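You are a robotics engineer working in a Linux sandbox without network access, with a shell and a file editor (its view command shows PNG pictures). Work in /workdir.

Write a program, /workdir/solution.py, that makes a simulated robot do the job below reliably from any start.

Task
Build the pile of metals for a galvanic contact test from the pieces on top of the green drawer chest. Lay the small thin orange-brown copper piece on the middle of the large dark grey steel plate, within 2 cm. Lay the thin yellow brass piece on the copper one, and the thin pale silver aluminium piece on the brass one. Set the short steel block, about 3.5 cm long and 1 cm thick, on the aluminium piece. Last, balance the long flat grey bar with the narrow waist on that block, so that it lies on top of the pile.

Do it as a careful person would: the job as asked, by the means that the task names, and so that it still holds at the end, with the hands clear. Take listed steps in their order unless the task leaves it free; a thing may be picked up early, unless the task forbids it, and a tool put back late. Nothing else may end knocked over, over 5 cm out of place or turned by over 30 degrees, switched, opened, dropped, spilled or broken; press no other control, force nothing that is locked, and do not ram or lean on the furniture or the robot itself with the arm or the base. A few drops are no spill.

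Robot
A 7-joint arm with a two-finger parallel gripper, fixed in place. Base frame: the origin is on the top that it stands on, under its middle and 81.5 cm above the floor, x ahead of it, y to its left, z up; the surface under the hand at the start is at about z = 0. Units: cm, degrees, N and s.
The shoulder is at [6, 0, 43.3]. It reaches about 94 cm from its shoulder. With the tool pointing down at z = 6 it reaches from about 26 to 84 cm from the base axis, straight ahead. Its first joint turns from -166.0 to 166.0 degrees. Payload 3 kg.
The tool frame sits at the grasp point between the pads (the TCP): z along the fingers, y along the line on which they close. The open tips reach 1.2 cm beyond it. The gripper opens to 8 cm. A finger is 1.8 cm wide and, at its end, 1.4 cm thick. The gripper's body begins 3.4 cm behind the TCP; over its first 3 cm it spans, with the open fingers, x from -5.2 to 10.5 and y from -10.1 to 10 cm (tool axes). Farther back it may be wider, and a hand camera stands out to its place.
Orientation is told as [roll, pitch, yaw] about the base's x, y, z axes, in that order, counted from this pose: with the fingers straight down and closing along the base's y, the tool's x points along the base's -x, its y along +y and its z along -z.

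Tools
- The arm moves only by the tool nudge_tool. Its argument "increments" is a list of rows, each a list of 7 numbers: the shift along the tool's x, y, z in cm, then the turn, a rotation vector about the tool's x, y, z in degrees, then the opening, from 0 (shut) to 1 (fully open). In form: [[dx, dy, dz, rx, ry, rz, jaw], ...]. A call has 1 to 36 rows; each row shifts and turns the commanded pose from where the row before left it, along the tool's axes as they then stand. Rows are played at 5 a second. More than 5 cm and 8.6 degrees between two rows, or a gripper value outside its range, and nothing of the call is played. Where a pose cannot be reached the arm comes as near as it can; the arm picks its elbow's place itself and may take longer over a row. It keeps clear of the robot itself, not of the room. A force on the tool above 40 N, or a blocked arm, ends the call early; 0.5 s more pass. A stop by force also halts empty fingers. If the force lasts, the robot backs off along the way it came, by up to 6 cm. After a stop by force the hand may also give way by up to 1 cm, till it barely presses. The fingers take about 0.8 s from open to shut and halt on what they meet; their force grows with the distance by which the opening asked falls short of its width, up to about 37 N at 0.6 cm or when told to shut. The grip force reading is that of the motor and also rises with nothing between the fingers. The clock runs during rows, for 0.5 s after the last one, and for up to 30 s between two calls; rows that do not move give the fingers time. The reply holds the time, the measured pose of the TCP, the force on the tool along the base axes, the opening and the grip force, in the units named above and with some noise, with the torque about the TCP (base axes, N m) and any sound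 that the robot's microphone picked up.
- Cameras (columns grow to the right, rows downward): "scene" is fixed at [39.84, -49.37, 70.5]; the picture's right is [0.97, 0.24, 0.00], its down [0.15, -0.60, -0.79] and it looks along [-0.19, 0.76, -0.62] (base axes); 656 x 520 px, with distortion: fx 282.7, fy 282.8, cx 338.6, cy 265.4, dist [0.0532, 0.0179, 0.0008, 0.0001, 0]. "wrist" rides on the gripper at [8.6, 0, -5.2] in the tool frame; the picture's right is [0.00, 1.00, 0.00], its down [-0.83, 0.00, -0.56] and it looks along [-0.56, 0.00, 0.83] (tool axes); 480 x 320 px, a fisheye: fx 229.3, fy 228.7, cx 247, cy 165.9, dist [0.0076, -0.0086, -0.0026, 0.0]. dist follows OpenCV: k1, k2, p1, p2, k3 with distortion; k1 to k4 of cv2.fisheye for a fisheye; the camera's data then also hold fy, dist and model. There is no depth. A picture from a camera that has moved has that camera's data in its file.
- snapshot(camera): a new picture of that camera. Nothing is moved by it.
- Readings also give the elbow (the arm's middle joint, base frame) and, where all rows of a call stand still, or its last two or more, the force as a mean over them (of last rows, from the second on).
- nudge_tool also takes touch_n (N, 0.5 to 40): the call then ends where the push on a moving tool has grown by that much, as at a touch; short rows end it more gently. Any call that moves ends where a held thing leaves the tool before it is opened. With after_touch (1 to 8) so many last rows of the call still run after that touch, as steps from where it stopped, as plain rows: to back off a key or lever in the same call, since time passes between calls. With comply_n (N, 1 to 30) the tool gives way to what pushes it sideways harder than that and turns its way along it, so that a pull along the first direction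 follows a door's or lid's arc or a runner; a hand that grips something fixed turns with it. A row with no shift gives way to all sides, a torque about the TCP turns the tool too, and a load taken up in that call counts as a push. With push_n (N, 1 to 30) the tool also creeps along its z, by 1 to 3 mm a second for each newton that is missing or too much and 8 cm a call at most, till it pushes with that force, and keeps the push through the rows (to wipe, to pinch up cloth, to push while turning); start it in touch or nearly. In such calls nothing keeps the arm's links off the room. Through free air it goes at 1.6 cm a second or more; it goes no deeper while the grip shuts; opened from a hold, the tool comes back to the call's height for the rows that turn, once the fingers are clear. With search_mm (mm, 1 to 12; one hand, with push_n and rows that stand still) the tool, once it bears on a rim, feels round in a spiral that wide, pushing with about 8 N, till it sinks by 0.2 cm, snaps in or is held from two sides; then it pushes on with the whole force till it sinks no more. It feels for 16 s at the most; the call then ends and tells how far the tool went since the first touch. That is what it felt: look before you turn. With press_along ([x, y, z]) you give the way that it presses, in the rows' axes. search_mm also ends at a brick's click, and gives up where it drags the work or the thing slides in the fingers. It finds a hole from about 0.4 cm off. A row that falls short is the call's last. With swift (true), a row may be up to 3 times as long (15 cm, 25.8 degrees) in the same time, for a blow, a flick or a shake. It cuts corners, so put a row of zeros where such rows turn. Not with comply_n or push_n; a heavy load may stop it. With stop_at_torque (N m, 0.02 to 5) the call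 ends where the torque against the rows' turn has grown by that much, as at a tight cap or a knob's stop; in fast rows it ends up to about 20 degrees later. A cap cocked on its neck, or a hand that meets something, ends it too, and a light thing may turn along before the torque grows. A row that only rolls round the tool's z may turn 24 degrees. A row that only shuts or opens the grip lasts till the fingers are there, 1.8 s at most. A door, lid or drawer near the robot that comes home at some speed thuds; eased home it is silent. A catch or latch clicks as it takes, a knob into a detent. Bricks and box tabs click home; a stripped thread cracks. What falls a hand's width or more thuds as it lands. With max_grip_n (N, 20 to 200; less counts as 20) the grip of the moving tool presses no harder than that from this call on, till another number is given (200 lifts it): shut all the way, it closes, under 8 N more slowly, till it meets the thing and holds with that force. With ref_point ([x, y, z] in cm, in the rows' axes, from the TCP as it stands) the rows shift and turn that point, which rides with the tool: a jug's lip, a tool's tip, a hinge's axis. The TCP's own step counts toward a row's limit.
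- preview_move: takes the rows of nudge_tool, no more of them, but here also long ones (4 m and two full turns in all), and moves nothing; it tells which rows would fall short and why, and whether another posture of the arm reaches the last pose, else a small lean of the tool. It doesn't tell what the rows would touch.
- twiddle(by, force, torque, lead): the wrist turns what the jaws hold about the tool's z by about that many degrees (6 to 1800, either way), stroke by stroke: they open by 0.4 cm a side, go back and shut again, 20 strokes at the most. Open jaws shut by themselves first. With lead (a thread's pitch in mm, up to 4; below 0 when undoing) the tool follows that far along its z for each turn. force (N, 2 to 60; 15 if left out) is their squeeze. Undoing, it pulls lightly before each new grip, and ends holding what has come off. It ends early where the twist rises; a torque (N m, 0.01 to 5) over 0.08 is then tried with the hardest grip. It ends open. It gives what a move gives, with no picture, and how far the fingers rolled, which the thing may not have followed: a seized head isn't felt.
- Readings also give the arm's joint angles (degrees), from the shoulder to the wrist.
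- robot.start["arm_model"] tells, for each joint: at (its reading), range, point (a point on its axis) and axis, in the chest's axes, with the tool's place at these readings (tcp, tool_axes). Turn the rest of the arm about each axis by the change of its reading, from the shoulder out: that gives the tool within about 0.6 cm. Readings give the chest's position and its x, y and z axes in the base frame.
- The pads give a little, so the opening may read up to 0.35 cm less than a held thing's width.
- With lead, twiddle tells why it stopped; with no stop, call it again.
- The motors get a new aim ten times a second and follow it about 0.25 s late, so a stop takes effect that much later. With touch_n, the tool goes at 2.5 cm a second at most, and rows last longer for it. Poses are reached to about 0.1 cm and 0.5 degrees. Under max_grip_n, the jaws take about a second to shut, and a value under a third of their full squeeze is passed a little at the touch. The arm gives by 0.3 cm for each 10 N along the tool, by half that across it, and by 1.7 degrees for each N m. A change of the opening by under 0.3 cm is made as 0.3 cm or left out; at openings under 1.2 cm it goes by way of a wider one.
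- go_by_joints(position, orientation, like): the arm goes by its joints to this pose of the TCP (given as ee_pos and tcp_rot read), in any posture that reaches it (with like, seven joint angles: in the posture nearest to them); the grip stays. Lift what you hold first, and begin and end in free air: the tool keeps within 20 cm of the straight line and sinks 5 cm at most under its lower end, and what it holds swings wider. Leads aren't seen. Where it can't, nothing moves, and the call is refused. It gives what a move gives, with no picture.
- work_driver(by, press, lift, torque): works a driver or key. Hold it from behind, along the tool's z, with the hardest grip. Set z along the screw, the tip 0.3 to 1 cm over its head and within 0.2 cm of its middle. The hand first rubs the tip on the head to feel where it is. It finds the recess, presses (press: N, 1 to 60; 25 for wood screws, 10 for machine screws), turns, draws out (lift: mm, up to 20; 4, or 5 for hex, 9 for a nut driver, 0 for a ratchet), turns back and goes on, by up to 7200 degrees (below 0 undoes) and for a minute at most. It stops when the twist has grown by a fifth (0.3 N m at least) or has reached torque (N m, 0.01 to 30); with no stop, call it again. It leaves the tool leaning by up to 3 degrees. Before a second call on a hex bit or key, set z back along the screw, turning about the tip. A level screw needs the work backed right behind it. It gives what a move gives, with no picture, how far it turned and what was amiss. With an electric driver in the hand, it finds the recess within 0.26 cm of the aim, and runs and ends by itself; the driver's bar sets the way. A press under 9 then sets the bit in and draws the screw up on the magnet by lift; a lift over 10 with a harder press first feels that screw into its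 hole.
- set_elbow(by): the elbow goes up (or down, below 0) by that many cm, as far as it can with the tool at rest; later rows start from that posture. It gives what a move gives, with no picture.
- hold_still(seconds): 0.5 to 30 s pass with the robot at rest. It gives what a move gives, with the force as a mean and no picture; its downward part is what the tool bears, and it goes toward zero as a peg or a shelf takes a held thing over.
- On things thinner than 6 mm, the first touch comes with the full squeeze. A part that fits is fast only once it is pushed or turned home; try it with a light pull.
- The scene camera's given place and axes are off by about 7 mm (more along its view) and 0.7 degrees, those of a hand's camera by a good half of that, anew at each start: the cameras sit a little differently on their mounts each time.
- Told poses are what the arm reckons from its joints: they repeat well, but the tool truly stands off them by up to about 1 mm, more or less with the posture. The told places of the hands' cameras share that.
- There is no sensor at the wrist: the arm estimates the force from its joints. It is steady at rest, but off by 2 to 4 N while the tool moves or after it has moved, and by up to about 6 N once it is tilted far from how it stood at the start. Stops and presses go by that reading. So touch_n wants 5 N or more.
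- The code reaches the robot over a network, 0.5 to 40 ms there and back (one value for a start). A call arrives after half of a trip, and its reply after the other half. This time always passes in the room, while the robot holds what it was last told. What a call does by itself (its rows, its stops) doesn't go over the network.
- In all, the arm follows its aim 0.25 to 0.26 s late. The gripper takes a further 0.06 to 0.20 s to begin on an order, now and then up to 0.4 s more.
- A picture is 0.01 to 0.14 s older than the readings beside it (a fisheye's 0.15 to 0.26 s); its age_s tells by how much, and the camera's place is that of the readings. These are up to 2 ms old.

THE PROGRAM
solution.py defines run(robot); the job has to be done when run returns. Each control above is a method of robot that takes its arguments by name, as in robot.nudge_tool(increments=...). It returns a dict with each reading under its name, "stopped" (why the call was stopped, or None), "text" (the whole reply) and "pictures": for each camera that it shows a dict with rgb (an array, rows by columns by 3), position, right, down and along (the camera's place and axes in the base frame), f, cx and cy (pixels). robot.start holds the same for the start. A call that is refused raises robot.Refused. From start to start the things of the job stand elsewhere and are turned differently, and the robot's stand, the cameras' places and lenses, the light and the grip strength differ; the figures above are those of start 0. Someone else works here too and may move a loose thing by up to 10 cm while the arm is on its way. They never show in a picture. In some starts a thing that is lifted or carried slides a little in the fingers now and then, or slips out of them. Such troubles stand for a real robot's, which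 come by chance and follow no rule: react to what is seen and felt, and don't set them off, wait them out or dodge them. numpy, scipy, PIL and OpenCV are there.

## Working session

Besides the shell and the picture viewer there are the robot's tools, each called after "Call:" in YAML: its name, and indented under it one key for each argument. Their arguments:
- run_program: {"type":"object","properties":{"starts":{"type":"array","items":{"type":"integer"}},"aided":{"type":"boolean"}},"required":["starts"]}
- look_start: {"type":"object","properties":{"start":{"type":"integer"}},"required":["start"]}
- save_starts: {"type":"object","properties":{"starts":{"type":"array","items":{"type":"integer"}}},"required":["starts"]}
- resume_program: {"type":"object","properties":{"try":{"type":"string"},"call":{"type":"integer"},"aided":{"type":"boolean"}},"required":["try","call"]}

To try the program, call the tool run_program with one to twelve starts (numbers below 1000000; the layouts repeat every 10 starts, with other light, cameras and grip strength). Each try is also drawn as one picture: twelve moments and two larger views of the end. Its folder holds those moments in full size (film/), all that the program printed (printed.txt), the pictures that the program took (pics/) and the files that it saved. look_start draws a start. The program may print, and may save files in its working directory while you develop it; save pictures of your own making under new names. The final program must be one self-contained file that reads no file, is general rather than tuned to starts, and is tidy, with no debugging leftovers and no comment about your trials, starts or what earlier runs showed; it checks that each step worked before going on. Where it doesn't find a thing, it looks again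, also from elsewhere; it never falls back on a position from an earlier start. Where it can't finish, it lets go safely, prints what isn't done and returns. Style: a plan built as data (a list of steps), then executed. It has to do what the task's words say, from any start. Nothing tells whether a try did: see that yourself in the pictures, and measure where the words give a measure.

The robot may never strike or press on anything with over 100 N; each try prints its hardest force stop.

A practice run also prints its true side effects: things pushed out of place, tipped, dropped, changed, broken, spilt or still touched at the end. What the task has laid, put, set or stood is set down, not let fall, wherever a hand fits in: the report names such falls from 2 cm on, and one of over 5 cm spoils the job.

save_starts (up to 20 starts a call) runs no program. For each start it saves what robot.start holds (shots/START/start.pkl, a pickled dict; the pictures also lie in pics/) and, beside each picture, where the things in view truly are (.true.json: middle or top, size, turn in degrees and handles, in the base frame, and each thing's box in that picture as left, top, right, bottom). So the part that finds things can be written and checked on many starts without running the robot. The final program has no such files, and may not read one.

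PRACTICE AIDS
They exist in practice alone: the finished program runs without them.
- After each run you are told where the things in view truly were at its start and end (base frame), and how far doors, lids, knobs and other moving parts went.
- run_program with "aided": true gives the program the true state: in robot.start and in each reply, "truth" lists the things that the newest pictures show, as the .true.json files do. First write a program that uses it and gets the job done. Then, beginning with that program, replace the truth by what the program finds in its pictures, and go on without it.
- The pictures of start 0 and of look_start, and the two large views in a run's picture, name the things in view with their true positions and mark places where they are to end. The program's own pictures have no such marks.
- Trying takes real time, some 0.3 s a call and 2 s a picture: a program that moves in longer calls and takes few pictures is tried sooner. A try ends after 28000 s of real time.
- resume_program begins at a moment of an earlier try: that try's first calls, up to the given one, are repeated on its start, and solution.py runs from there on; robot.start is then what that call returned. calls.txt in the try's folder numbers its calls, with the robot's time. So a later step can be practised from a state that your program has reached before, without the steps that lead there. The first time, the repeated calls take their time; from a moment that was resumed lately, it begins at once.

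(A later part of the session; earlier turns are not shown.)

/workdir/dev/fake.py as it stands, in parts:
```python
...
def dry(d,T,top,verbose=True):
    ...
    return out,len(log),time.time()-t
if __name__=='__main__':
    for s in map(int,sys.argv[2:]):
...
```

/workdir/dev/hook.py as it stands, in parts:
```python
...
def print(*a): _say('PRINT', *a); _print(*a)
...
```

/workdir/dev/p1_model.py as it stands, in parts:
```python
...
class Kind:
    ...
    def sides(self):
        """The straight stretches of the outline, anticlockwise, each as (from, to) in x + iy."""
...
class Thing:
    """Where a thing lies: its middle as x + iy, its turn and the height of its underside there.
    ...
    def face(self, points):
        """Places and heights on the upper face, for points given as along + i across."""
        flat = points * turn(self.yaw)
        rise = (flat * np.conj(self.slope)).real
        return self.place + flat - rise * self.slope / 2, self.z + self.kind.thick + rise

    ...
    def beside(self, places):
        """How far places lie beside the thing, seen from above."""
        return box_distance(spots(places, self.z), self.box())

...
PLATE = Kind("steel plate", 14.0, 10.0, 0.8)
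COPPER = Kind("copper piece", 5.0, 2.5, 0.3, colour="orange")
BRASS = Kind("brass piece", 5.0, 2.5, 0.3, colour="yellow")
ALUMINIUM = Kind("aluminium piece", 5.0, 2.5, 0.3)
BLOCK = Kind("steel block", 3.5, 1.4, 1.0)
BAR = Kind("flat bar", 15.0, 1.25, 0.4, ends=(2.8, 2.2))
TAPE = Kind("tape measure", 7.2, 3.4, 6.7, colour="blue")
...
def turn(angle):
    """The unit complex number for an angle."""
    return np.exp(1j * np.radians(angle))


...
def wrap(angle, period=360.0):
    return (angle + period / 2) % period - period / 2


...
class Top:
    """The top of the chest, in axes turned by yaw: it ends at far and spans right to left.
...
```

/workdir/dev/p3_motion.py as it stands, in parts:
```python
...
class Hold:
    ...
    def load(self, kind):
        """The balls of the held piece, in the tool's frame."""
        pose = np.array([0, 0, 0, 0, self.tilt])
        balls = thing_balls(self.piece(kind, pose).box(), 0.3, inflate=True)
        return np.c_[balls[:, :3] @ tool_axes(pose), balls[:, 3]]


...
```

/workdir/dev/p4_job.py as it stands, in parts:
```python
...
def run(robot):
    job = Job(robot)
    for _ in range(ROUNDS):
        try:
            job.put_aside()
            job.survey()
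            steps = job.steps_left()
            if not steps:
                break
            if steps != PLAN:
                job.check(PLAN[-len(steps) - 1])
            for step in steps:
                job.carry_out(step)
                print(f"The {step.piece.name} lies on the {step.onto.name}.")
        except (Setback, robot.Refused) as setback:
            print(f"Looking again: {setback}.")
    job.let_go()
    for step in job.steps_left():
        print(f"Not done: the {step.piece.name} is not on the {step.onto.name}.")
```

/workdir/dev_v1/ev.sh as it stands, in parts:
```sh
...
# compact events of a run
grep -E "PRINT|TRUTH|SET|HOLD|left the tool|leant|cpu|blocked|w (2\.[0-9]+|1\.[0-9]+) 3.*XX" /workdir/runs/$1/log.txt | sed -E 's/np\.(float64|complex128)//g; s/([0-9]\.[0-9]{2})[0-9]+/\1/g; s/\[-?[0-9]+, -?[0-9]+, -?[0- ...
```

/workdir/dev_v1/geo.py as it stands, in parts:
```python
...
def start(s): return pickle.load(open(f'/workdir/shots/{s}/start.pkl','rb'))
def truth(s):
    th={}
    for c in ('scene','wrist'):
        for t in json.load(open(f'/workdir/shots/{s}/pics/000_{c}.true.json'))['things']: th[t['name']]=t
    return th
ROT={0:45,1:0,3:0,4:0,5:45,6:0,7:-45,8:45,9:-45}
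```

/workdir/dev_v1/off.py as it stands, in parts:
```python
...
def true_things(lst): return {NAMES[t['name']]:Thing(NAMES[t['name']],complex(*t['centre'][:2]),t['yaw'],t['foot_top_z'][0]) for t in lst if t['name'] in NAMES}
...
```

Call:
run_program:
  starts: [105,108,109]

```text
start 105: the program ran to its end; ended at 419 s after 327 calls; force stops 0; side effects: none; picture: runs/015_start105/film.png
truly, at the start (base frame, cm): copper coupon middle [59.2, 49.4, 0.2], turned -45.0 degrees; mould base plate middle [32.1, 45.7, 0.4], turned 90.0 degrees; brass coupon middle [24.1, 17.5, 0.2], turned -96.0 degrees; aluminium coupon middle [21.6, 38.1, 0.2], turned 32.0 degrees; gauge block middle [10.6, 19.9, 0.5], turned -131.0 degrees; tensile bar middle [39.4, 61.7, 0.2], turned 163.0 degrees; specimen archive drawer A2 middle [46.3, 39.4, -11.1], slid to 0.0 (shut 0.0, open 33.5)
truly, at the end (base frame, cm): mould base plate middle [32.1, 45.7, 0.4], turned 90.0 degrees; aluminium coupon middle [32.1, 45.6, 1.5], turned 89.0 degrees; gauge block middle [32.1, 45.5, 2.2], turned -91.0 degrees; tensile bar middle [32.1, 45.6, 2.9], turned 88.0 degrees; tape measure middle [29.0, 61.6, 3.3], turned 166.0 degrees; specimen archive drawer A2 middle [46.3, 39.4, -11.1], slid to 0.0 (shut 0.0, open 33.5)
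truly, parts that move: specimen archive drawer A2 slides from 0 (shut) to 335 (open) mm: 0 at the start, 0 to 0 on the way, 0 at the end; specimen archive drawer A1 slides from 0 (shut) to 335 (open) mm: 0 at the start, 0 to 0 on the way, 0 at the end
The copper piece lies on the steel plate.
Looking again: the fingers did not close on the brass piece.
The brass piece lies on the copper piece.
The aluminium piece lies on the brass piece.
Looking again: the steel block needs a better grip.
The steel block lies on the aluminium piece.
The flat bar lies on the steel block.

start 108: the program ran to its end; ended at 271 s after 214 calls; force stops 0; side effects: none; picture: runs/015_start108/film.png
truly, at the start (base frame, cm): copper coupon middle [59.0, 45.2, 0.2], turned -45.0 degrees; mould base plate middle [23.5, 39.0, 0.4], turned -146.0 degrees; brass coupon middle [43.0, 25.8, 0.2], turned -173.0 degrees; aluminium coupon middle [27.8, 3.6, 0.2], turned -92.0 degrees; gauge block middle [34.7, 27.0, 0.5], turned 176.0 degrees; tensile bar middle [44.3, 64.7, 0.2], turned -2.0 degrees
truly, at the end (base frame, cm): copper coupon middle [23.4, 39.0, 0.9], turned -146.0 degrees; mould base plate middle [23.5, 39.0, 0.4], turned -146.0 degrees; aluminium coupon middle [23.4, 39.4, 1.5], turned 34.0 degrees; gauge block middle [23.2, 39.5, 2.2], turned 35.0 degrees; tensile bar middle [23.2, 39.6, 2.9], turned 34.0 degrees; specimen archive drawer A2 middle [46.3, 39.4, -11.1], slid to 0.0 (shut 0.0, open 33.5); tape measure middle [54.4, 67.4, 3.3], turned 0.0 degrees
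truly, parts that move: specimen archive drawer A2 slides from 0 (shut) to 335 (open) mm: 0 at the start, 0 to 0 on the way, 0 at the end; specimen archive drawer A4 slides from 0 (shut) to 335 (open) mm: 0 at the start, 0 to 0 on the way, 0 at the end; specimen archive drawer A1 slides from 0 (shut) to 335 (open) mm: 0 at the start, 0 to 0 on the way, 0 at the end; specimen archive drawer A6 slides from 0 (shut) to 335 (open) mm: 0 at the start, 0 to 0 on the way, 0 at the end; specimen archive drawer A3 slides from 0 (shut) to 335 (open) mm: 0 at the start, 0 to 0 on the way, 0 at the end; specimen archive drawer A5 slides from 0 (shut) to 335 (open) mm: 0 at the start, 0 to 0 on the way, 0 at the end
The copper piece lies on the steel plate.
The brass piece lies on the copper piece.
The aluminium piece lies on the brass piece.
The steel block lies on the aluminium piece.
The flat bar lies on the steel block.

start 109: the program ran to its end; ended at 472 s after 391 calls; force stops 0; side effects: none; picture: runs/015_start109/film.png
truly, at the start (base frame, cm): copper coupon middle [39.9, -61.4, 0.2], turned -135.0 degrees; mould base plate middle [30.9, -47.0, 0.4], turned 171.0 degrees; brass coupon middle [30.8, -24.2, 0.2], turned -165.0 degrees; aluminium coupon middle [15.1, -18.8, 0.2], turned -21.0 degrees; gauge block middle [24.3, -6.9, 0.5], turned 75.0 degrees; tensile bar middle [38.0, -31.4, 0.2], turned -178.0 degrees; tape measure middle [28.2, -34.8, 3.3], turned -176.0 degrees; specimen archive drawer A1 middle [4.6, -11.5, -11.1], slid to 0.0 (shut 0.0, open 33.5)
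truly, at the end (base frame, cm): copper coupon middle [30.8, -47.0, 0.9], turned -98.0 degrees; mould base plate middle [30.9, -47.0, 0.4], turned 171.0 degrees; brass coupon middle [30.7, -47.1, 1.2], turned -114.0 degrees; aluminium coupon middle [30.8, -47.1, 1.5], turned 66.0 degrees; gauge block middle [30.7, -47.1, 2.2], turned 65.0 degrees; tensile bar middle [30.7, -46.9, 2.9], turned -115.0 degrees; tape measure middle [28.2, -34.8, 3.3], turned -176.0 degrees; specimen archive drawer A2 middle [39.4, -46.3, -11.1], slid to 0.0 (shut 0.0, open 33.5)
truly, parts that move: specimen archive drawer A1 slides from 0 (shut) to 335 (open) mm: 0 at the start, 0 to 0 on the way, 0 at the end; specimen archive drawer A2 slides from 0 (shut) to 335 (open) mm: 0 at the start, 0 to 0 on the way, 0 at the end; specimen archive drawer A4 slides from 0 (shut) to 335 (open) mm: 0 at the start, 0 to 0 on the way, 0 at the end; specimen archive drawer A6 slides from 0 (shut) to 335 (open) mm: 0 at the start, 0 to 0 on the way, 0 at the end; specimen archive drawer A3 slides from 0 (shut) to 335 (open) mm: 0 at the start, 0 to 0 on the way, 0 at the end; specimen archive drawer A5 slides from 0 (shut) to 335 (open) mm: 0 at the start, 0 to 0 on the way, 0 at the end
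Looking again: the copper piece is no longer where it was.
The copper piece lies on the steel plate.
The brass piece lies on the copper piece.
The aluminium piece lies on the brass piece.
Looking again: the steel block needs a better grip.
The steel block lies on the aluminium piece.
The flat bar lies on the steel block.
```

```bash
cd /workdir/dev; cp -r /workdir/dev /workdir/dev_v2; for s in 105 108 109; do echo == $s; grep -E "PRINT|HOLD|FIT|SEARCH|leant|cpu|CALIB" ../runs/015_start$s/log.txt | sed -E 's/np\.(float64|complex128)//g; s/([0-9]\.[0-9]{2})[0-9]+/\1/g; s/height=[^,]*, //' | uniq | cut -c1-135 | { [ $s = 105 ] && cat || grep -E "FIT|cpu|PRINT"; }; done
```

```text
== 105
CALIB [-0.07 -0.09 -1.43 -0.33 -0.02 -0.02] Top(yaw=(44.67), far=(84.75), right=(-17.38), left=(26.11), wall=(30.66))
   SEARCH steel p(32.09 45.64 y89.5 z0.00) 0.55 | steel p(33.67 45.63 y89.5 z0.00) 0.30 | steel p(32.10 44.66 y89.7 z0.00) 0.29 1.5s
   SEARCH flat ba(39.39 61.69 y163.1 z0.00) 0.62 | flat ba(40.13 61.45 y163.3 z0.00) 0.39 | flat ba(38.61 61.92 y163.1 z0.00) 0.37 1.5s
   SEARCH steel b(10.53 19.91 y49.5 z0.00) 0.42 | steel b(44.70 59.67 y162.2 z0.40) 0.18 | steel b(28.15 50.54 y89.5 z0.80) 0.18 1.4s
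   FIT steel b(10.61 19.85 y49.5 z0.00) score 0.54 grey moved 0.09 
   SEARCH alumini(21.56 38.08 y211.4 z0.00) 0.86 | alumini(44.02 59.81 y171.5 z0.40) 0.24 | alumini(9.99 19.65 y54.0 z0.00) 0.21 1.7s
   SEARCH brass p(24.10 17.40 y84.4 z0.00) 0.79 | brass p(22.77 16.29 y173.9 z0.00) 0.24 0.9s
   SEARCH copper (59.26 49.31 y134.7 z0.00) 0.76 | copper (22.89 16.52 y174.4 z0.30) 0.20 1.3s
HOLD copper piece Hold(angle=0, tilt=0, offset=(0j), span=(2.5), opening=(4.5), awkward=False) [0. 0. 3. 0. 0.]
   FIT copper (59.18 49.34 y135.1 z0.00) score 0.90 orange moved 0.08 
HOLD copper piece Hold(angle=0, tilt=0, offset=(0j), span=(2.5), opening=(4.5), awkward=False) [0. 0. 3. 0. 0.]
   FIT copper (32.09 45.77 y89.2 z3.62) score 0.62 orange moved 0.05 
   SEARCH steel p(32.04 45.65 y89.5 z0.00) 0.53 | steel p(32.04 45.67 y89.7 z0.00) 0.53 | steel p(34.03 43.66 y179.7 z0.00) 0.27 0.5s
   FIT copper (32.09 45.68 y89.0 z0.80) score 0.88 orange moved 0.05 
   SEARCH steel p(32.06 45.70 y89.7 z0.00) 0.58 | steel p(32.06 45.70 y89.7 z0.00) 0.58 | steel p(33.63 45.69 y89.7 z0.00) 0.34 0.4s
PRINT The copper piece lies on the steel plate.
HOLD brass piece Hold(angle=90, tilt=-8, offset=(-0.32+0j), span=(5.0), opening=(7.0), awkward=False) [0. 0. 3. 0. 0.]
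   FIT brass p(24.12 17.42 y84.8 z0.00) score 0.82 yellow moved 0.02 
HOLD brass piece Hold(angle=90, tilt=-8, offset=(-0.32+0j), span=(5.0), opening=(7.0), awkward=False) [0. 0. 3. 0. 0.]
PRINT Looking again: the fingers did not close on the brass piece.
   SEARCH steel p(32.07 45.64 y89.7 z0.00) 0.56 | steel p(32.07 45.64 y89.7 z0.00) 0.56 | steel p(33.69 45.63 y89.7 z0.00) 0.29 1.6s
   SEARCH flat ba(39.39 61.69 y163.3 z0.00) 0.64 0.1s
   SEARCH steel b(10.50 19.88 y49.9 z0.00) 0.43 | steel b(10.52 19.89 y50.4 z0.00) 0.42 | steel b(22.11 38.16 y-148.6 z0.30) 0.18 1.2s
   SEARCH alumini(21.54 38.08 y211.4 z0.00) 0.86 0.0s
   SEARCH brass p(26.83 22.55 y84.8 z0.00) 0.80 | brass p(25.47 21.40 y174.4 z0.00) 0.23 1.0s
   SEARCH copper (32.13 45.65 y89.0 z0.80) 0.81 0.2s
   FIT copper (32.12 45.57 y89.0 z0.80) score 0.84 orange moved 0.08 
   SEARCH steel p(32.07 45.53 y89.7 z0.00) 0.46 | steel p(32.07 45.54 y89.9 z0.00) 0.46 | steel p(32.08 50.05 y89.9 z0.00) 0.32 0.4s
HOLD brass piece Hold(angle=0, tilt=0, offset=(0j), span=(2.5), opening=(4.5), awkward=False) [0. 0. 3. 0. 0.]
   FIT brass p(26.81 22.57 y84.8 z0.00) score 0.88 yellow moved 0.02 
HOLD brass piece Hold(angle=0, tilt=0, offset=(0j), span=(2.5), opening=(4.5), awkward=False) [0. 0. 3. 0. 0.]
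   FIT brass p(32.17 45.60 y88.6 z3.69) score 0.68 yellow moved 0.08 
   SEARCH steel p(32.05 45.50 y89.7 z0.00) 0.52 | steel p(32.05 45.46 y89.7 z0.00) 0.49 | steel p(30.51 43.49 y179.7 z0.00) 0.20 0.4s
   FIT brass p(32.07 45.59 y89.0 z1.10) score 0.89 yellow moved 0.05 
   SEARCH steel p(32.04 45.72 y89.7 z0.00) 0.48 | steel p(32.79 45.70 y89.5 z0.00) 0.36 | steel p(31.41 45.70 y89.7 z0.00) 0.33 0.4s
PRINT The brass piece lies on the copper piece.
HOLD aluminium piece Hold(angle=180, tilt=0, offset=(0j), span=(2.5), opening=(4.5), awkward=False) [0. 0. 3. 0. 0.]
   FIT alumini(21.56 38.11 y211.4 z0.00) score 0.93 grey moved 0.03 
HOLD aluminium piece Hold(angle=180, tilt=0, offset=(0j), span=(2.5), opening=(4.5), awkward=False) [0. 0. 3. 0. 0.]
   FIT alumini(32.00 45.55 y-91.4 z3.62) score 0.70 grey moved 0.02 
   SEARCH steel p(32.04 45.70 y89.7 z0.00) 0.56 | steel p(32.04 45.68 y89.7 z0.00) 0.54 | steel p(31.64 45.67 y90.2 z0.00) 0.29 0.5s
   FIT alumini(32.07 45.61 y-91.0 z1.40) score 0.88 grey moved 0.02 
   SEARCH steel p(32.06 45.70 y89.9 z0.00) 0.56 | steel p(32.06 45.68 y89.9 z0.00) 0.55 | steel p(28.42 45.75 y88.6 z0.00) 0.32 0.5s
PRINT The aluminium piece lies on the brass piece.
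HOLD steel block Hold(angle=25, tilt=48, offset=(-1.38+0.36j), span=(2.74), opening=(4.74), awkward=True) [0.8 2.9 3.  0.  0. ]
   FIT steel b(10.68 19.87 y50.8 z0.00) score 0.47 grey moved 0.18 
HOLD steel block Hold(angle=25, tilt=48, offset=(-1.38+0.36j), span=(2.74), opening=(4.74), awkward=True) [0.7 2.9 3.  0.  0. ]
PRINT Looking again: the steel block needs a better grip.
   SEARCH steel p(32.09 45.65 y89.7 z0.00) 0.51 | steel p(32.09 45.64 y89.5 z0.00) 0.51 | steel p(33.67 45.63 y89.5 z0.00) 0.28 1.6s
   SEARCH flat ba(39.39 61.70 y163.3 z0.00) 0.60 0.1s
   SEARCH steel b(13.19 32.57 y47.3 z0.00) 0.64 | steel b(13.13 32.63 y34.0 z0.00) 0.36 | steel b(31.57 44.77 y91.0 z0.80) 0.28 1.3s
   SEARCH alumini(32.12 45.56 y-91.0 z1.40) 0.79 0.2s
   FIT alumini(32.07 45.51 y-91.0 z1.40) score 0.73 grey moved 0.07 
   SEARCH steel p(32.03 45.61 y89.7 z0.00) 0.50 | steel p(32.04 45.62 y89.5 z0.00) 0.50 | steel p(34.06 43.61 y179.5 z0.00) 0.39 0.5s
HOLD steel block Hold(angle=0, tilt=0, offset=(0j), span=(1.4), opening=(3.4), awkward=False) [0. 0. 3. 0. 0.]
   FIT steel b(13.19 32.62 y46.9 z0.00) score 0.81 grey moved 0.06 
HOLD steel block Hold(angle=0, tilt=0, offset=(0j), span=(1.4), opening=(3.4), awkward=False) [0. 0. 3. 0. 0.]
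   FIT steel b(31.96 45.63 y89.8 z3.55) score 0.68 grey moved 0.06 
   SEARCH steel p(32.06 45.68 y89.7 z0.00) 0.56 | steel p(32.06 45.65 y89.7 z0.00) 0.55 | steel p(30.03 43.70 y179.5 z0.00) 0.24 0.5s
   FIT steel b(32.02 45.51 y88.1 z1.70) score 0.60 grey moved 0.05 
   SEARCH steel p(32.07 45.65 y89.7 z0.00) 0.50 | steel p(32.09 45.67 y89.5 z0.00) 0.49 | steel p(33.67 45.64 y89.7 z0.00) 0.26 0.5s
PRINT The steel block lies on the aluminium piece.
HOLD flat bar Hold(angle=0, tilt=0, offset=(0j), span=(1.25), opening=(3.25), awkward=False) [0. 0. 3. 0. 0.]
   FIT flat ba(39.31 61.64 y163.1 z0.00) score 0.88 grey moved 0.10 
HOLD flat bar Hold(angle=0, tilt=0, offset=(0j), span=(1.25), opening=(3.25), awkward=False) [0. 0. 3. 0. 0.]
   FIT flat ba(31.98 45.44 y88.0 z3.56) score 0.69 grey moved 0.03 
   SEARCH steel p(32.04 45.14 y89.5 z0.00) 0.37 | steel p(32.04 45.68 y89.5 z0.00) 0.37 | steel p(30.13 43.63 y177.8 z0.00) 0.17 0.5s
   FIT flat ba(32.02 45.50 y88.0 z2.70) score 0.72 grey moved 0.02 
   SEARCH steel p(32.04 45.68 y89.9 z0.00) 0.32 | steel p(32.06 45.65 y89.7 z0.00) 0.32 | steel p(25.71 45.81 y88.3 z0.00) 0.20 0.5s
PRINT The flat bar lies on the steel block.
   SEARCH steel p(32.10 45.64 y89.5 z0.00) 0.41 | steel p(32.10 45.62 y89.7 z0.00) 0.41 | steel p(32.09 44.44 y89.7 z0.00) 0.23 1.4s
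   SEARCH flat ba(32.05 45.50 y88.0 z2.70) 0.69 0.4s
cpu 34.94
== 108
   FIT steel p(23.50 39.02 y213.7 z0.00) score 0.65 grey moved 0.04 
   FIT copper (58.94 45.27 y134.9 z0.00) score 0.91 orange moved 0.12 
   FIT copper (23.33 39.12 y33.7 z3.61) score 0.59 orange moved 0.19 
   FIT copper (23.37 39.14 y33.7 z0.80) score 0.88 orange moved 0.18 
PRINT The copper piece lies on the steel plate.
   FIT brass p(42.98 25.89 y187.4 z0.00) score 0.92 yellow moved 0.06 
   FIT brass p(23.45 39.26 y-146.8 z3.63) score 0.69 yellow moved 0.17 
   FIT brass p(23.38 39.32 y-145.8 z1.10) score 0.73 yellow moved 0.18 
PRINT The brass piece lies on the copper piece.
   FIT alumini(27.82 3.71 y87.2 z0.00) score 0.89 grey moved 0.05 
   FIT alumini(23.20 39.44 y-145.5 z3.59) score 0.68 grey moved 0.23 
   FIT alumini(23.26 39.46 y-145.4 z1.40) score 0.83 grey moved 0.19 
PRINT The aluminium piece lies on the brass piece.
   FIT steel b(34.56 27.00 y177.3 z0.00) score 0.59 grey moved 0.11 
   FIT steel b(23.22 39.56 y34.6 z3.56) score 0.66 grey moved 0.15 
   FIT steel b(23.17 39.59 y34.6 z1.70) score 0.60 grey moved 0.16 
PRINT The steel block lies on the aluminium piece.
   FIT flat ba(44.33 64.82 y177.6 z0.00) score 0.90 grey moved 0.05 
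   FIT flat ba(23.17 39.79 y-145.7 z3.58) score 0.66 grey moved 0.18 
   FIT flat ba(23.20 39.74 y-145.7 z2.70) score 0.74 grey moved 0.15 
PRINT The flat bar lies on the steel block.
cpu 17.87
== 109
   FIT copper (40.44 -61.64 y55.6 z0.00) score 0.06 grey moved 0.68 
   FIT copper (39.74 -59.53 y41.4 z0.00) score 0.07 grey moved 1.87 
PRINT Looking again: the copper piece is no longer where it was.
   FIT copper (40.49 -53.19 y45.4 z0.00) score 0.89 orange moved 0.03 
   FIT copper (30.74 -47.16 y80.4 z3.65) score 0.56 orange moved 0.24 
   FIT copper (30.67 -46.99 y81.5 z0.80) score 0.89 orange moved 0.17 
PRINT The copper piece lies on the steel plate.
   FIT brass p(30.81 -24.17 y14.5 z0.00) score 0.87 yellow moved 0.03 
   FIT brass p(30.57 -47.00 y-294.0 z3.66) score 0.48 yellow moved 0.10 
   FIT brass p(30.67 -47.02 y66.1 z1.10) score 0.79 yellow moved 0.03 
PRINT The brass piece lies on the copper piece.
   FIT alumini(15.13 -18.84 y-20.8 z0.00) score 0.94 grey moved 0.08 
   FIT alumini(30.51 -47.01 y-293.2 z3.57) score 0.48 grey moved 0.13 
   FIT alumini(30.65 -46.98 y65.2 z1.40) score 0.79 grey moved 0.04 
PRINT The aluminium piece lies on the brass piece.
   FIT steel b(24.26 -6.89 y75.0 z0.00) score 0.80 grey moved 0.11 
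PRINT Looking again: the steel block needs a better grip.
   FIT alumini(30.66 -47.12 y65.6 z1.40) score 0.91 grey moved 0.08 
   FIT steel b(30.42 -13.29 y-285.9 z0.00) score 0.80 grey moved 0.08 
   FIT steel b(30.63 -47.21 y67.1 z3.71) score 0.56 grey moved 0.06 
   FIT steel b(30.55 -47.09 y64.7 z1.70) score 0.55 grey moved 0.11 
PRINT The steel block lies on the aluminium piece.
   FIT flat ba(37.93 -31.38 y1.7 z0.00) score 0.80 grey moved 0.03 
   FIT flat ba(30.45 -46.93 y64.9 z3.54) score 0.61 grey moved 0.22 
   FIT flat ba(30.58 -46.91 y64.9 z2.70) score 0.70 grey moved 0.18 
PRINT The flat bar lies on the steel block.
cpu 32.91
```

View /workdir/runs/015_start105/film.png

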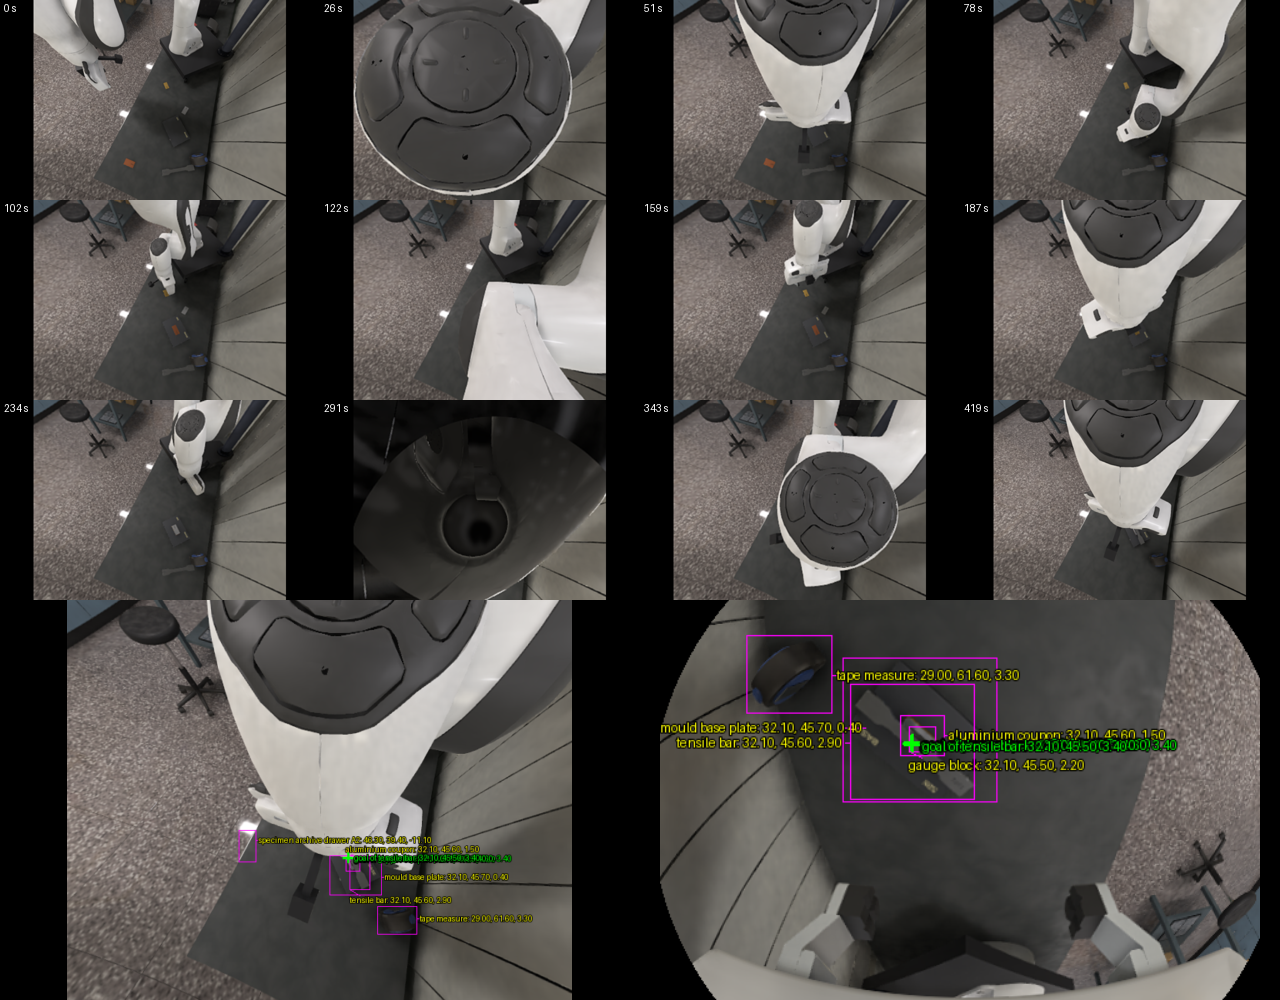

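```bash
cd /workdir/dev; python - <<'EOF'
from off import *
for s in (0,1,3,4,5,6,7,8,9):
    th=geo.truth(s); th.update(geo.truth(s+10))
    for f in glob.glob(f'/workdir/runs/004_start{s}/snap*.pkl'): th.update({t['name']:t for t in pickle.load(open(f,'rb'))['truth']})
    T=true_things(th.values()); r=geo.ROT[s]
    print(s,r,' '.join('%s(%.0f,%.0f,%.0f r%.0f)'%(k.name[:2] if k!=BLOCK else 'BL',(t.place*turn(-r)).real,(t.place*turn(-r)).imag-5*(s==3),wrap(t.yaw-r,180),abs(t.place)) for k,t in sorted(T.items(),key=lambda a:a[0].name)))
    d=geo.start(s); print('     start',d['ee_pos'],d['tcp_rot'],'scene cam',np.round(d['pictures']['scene']['position']))
EOF
```

```text
0 45 al(25,-12,36 r28) br(40,-11,16 r41) co(59,-9,-90 r60) fl(56,7,-83 r56) BL(43,21,4 r48) st(31,19,-48 r37) ta(51,17,-81 r54)
     start [21.16, 36.62, 21.8] [0.0, 0.0, 0.0] scene cam [ 40. -49.  70.]
1 0 al(36,12,-32 r38) br(46,-9,34 r47) co(34,-8,-90 r35) fl(63,-8,-46 r64) BL(26,-5,-37 r26) st(52,17,-9 r55) ta(73,-13,-43 r74)
     start [55.55, -7.01, 22.96] [0.0, 0.0, 0.0] scene cam [ 40. -49.  55.]
3 0 al(28,-7,3 r28) br(30,-14,-75 r31) co(46,-15,-90 r47) fl(61,14,37 r64) BL(50,20,45 r56) st(30,5,-17 r31) ta(67,22,39 r72)
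     start [48.39, 3.58, 25.8] [0.0, -0.1, 0.0] scene cam [  5. -49.  55.]
4 0 al(27,-2,-34 r27) br(29,-16,-46 r33) co(38,-11,-90 r39) fl(52,-5,-19 r52) BL(27,22,14 r35) st(44,21,33 r48) ta(41,-5,-16 r41)
     start [35.25, -32.3, 24.58] [0.0, 0.0, 0.0] scene cam [  6. -50.  55.]
5 45 al(42,12,-13 r44) br(29,-5,39 r30) co(77,-7,-90 r77) fl(71,16,-62 r73) BL(22,7,4 r23) st(55,10,45 r56) ta(64,23,-59 r68)
     start [17.37, 43.49, 22.84] [0.1, -0.1, 0.1] scene cam [40. 50. 54.]
6 0 al(28,8,9 r29) br(26,2,-34 r26) co(74,-9,-90 r75) fl(73,14,57 r74) BL(35,2,17 r35) st(51,-11,-1 r52) ta(76,24,59 r79)
     start [39.65, -24.71, 28.65] [0.0, 0.0, 0.0] scene cam [  6. -65.  55.]
7 -45 al(35,-14,85 r38) br(19,-12,80 r22) co(75,-4,-90 r76) fl(67,10,12 r68) BL(46,1,34 r46) st(43,14,7 r46) ta(58,5,15 r58)
     start [31.02, -39.55, 22.23] [0.0, 0.0, 0.1] scene cam [ 40. -65.  54.]
8 45 al(22,-17,43 r28) br(49,-12,-38 r50) co(74,-10,-90 r74) fl(77,14,-47 r78) BL(44,-6,-49 r44) st(44,11,-11 r46) ta(86,9,-45 r87)
     start [5.29, 33.19, 21.49] [0.0, 0.0, 0.0] scene cam [40. 50. 54.]
9 -45 al(24,-3,24 r24) br(39,5,59 r39) co(72,-15,-90 r73) fl(49,5,47 r49) BL(22,12,-60 r25) st(55,-11,36 r56) ta(45,-5,49 r45)
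     start [41.63, -16.39, 22.95] [0.0, 0.0, 0.0] scene cam [  5. -65.  54.]
```

```bash
cd /workdir/dev; cat > rnd.py <<'EOF'
"""dry runs on random layouts"""
from fake import *
import off
def layout(seed):
    g=np.random.default_rng(seed); r=g.choice([0,45,-45]); T={}
    def ok(t,clear):
        rim=t.face(np.linspace(*np.transpose(t.kind.sides()),10))[0]; l=rim*turn(-r)
        return l.imag.min()>-19.5 and l.imag.max()<28.5 and l.real.max()<87 and abs(rim).min()>18 and all(o.beside(rim).min()>clear and o.beside(np.array(t.place))>0 and t.beside(np.array(o.place))>0 for o in T.values())
    for k,xs in ((PLATE,(29,62)),(BAR,(45,78)),(COPPER,(30,77)),(BRASS,(18,52)),(ALUMINIUM,(18,52)),(BLOCK,(18,52))):
        while True:
            t=Thing(k,complex(g.uniform(*xs),g.uniform(-17,22))*turn(r),r+g.uniform(-90,90))
            if not(22<abs(t.place)<79 and ok(t,2.0)): continue
            if k==BAR:
                tp=Thing(TAPE,t.place+g.choice([-1,1])*turn(t.yaw)*(10.6+1j*g.choice([-1,1])*2.9),t.yaw+3)
                if not ok(tp,2.0): continue
                T[TAPE]=tp
            T[k]=t; break
    return r,T
def show(r,T): return ' '.join('%s(%.0f,%.0f,%.0f)'%(k.name[:2] if k!=BLOCK else 'BL',(t.place*turn(-r)).real,(t.place*turn(-r)).imag,wrap(t.yaw-r,180)) for k,t in T.items())
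if __name__=='__main__':
    off.ROUNDS=8; verbose=int(os.environ.get('V',0))
    for seed in eval(sys.argv[1]):
        r,T=layout(seed); d=geo.start({0:1,45:0,-45:7}[r])
        out,n,t=dry(d,T,Top(r,85,-18.3,26,30.2),verbose)
        odd=[o for o in out if 'lies on' not in o]; bad=any('Not done' in o for o in out)
        print(seed,'FAIL' if bad else 'ok',r,n,'%.0fs'%t,*(([show(r,T)] if bad else [])+list(dict.fromkeys(o.replace('Looking again: ','') for o in odd if 'Not done' not in o))),flush=True)
EOF
export OMP_NUM_THREADS=1 OPENBLAS_NUM_THREADS=1; (timeout 560 python rnd.py "range(0,60)" > r0.txt 2>&1 &) ; timeout 560 python rnd.py "range(60,120)" > r1.txt 2>&1; sleep 5; cat r0.txt r1.txt | awk '{print $2}' | sort | uniq -c; cat r0.txt r1.txt | grep -v " ok " | cut -c1-330
```

```text
      9 FAIL
    107 ok
9 FAIL 45 130 16s st(38,7,50) ta(61,3,-37) fl(55,12,-40) co(73,11,10) br(49,-14,-23) al(25,-15,-67) BL(21,19,47) the hand does not fit at the steel block.
21 FAIL 0 158 10s st(49,11,-74) ta(77,22,-11) fl(66,21,-14) co(75,9,-55) br(41,22,-52) al(24,20,-29) BL(33,9,-11) the aluminium piece needs a better grip. the hand does not fit at the flat bar.
31 FAIL 45 146 10s st(31,9,-5) ta(58,13,-33) fl(51,21,-36) co(76,10,-52) br(32,-13,-39) al(48,3,24) BL(41,16,32) the hand does not fit at the flat bar.
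50 FAIL -45 139 10s st(57,4,85) ta(38,22,17) fl(49,21,14) co(31,6,-14) br(26,-7,-9) al(29,13,-5) BL(45,-12,14) the hand does not fit at the flat bar.
52 FAIL -45 143 9s st(48,3,-89) ta(72,15,-15) fl(63,21,-18) co(41,20,71) br(34,-12,-76) al(51,-14,-2) BL(32,13,-77) the hand does not fit at the flat bar.
63 FAIL 45 146 10s st(62,-9,1) ta(55,16,-11) fl(46,21,-14) co(67,16,-3) br(39,6,29) al(33,-9,76) BL(36,12,-4) the hand does not fit at the flat bar.
64 FAIL 45 137 16s st(50,-11,-84) ta(69,8,38) fl(59,5,35) co(75,5,1) br(45,10,12) al(37,14,59) BL(19,18,-85) the hand does not fit at the steel block.
82 FAIL -45 158 11s st(57,-9,86) ta(63,10,-47) fl(58,20,-50) co(75,-11,3) br(30,17,-76) al(23,7,-17) BL(43,1,-43) the aluminium piece needs a better grip. the hand does not fit at the flat bar.
103 FAIL 45 116 16s st(36,-10,65) ta(63,-9,-35) fl(73,-13,-38) co(63,0,-3) br(43,0,83) al(20,19,27) BL(25,-16,62) the hand does not fit at the aluminium piece.
```

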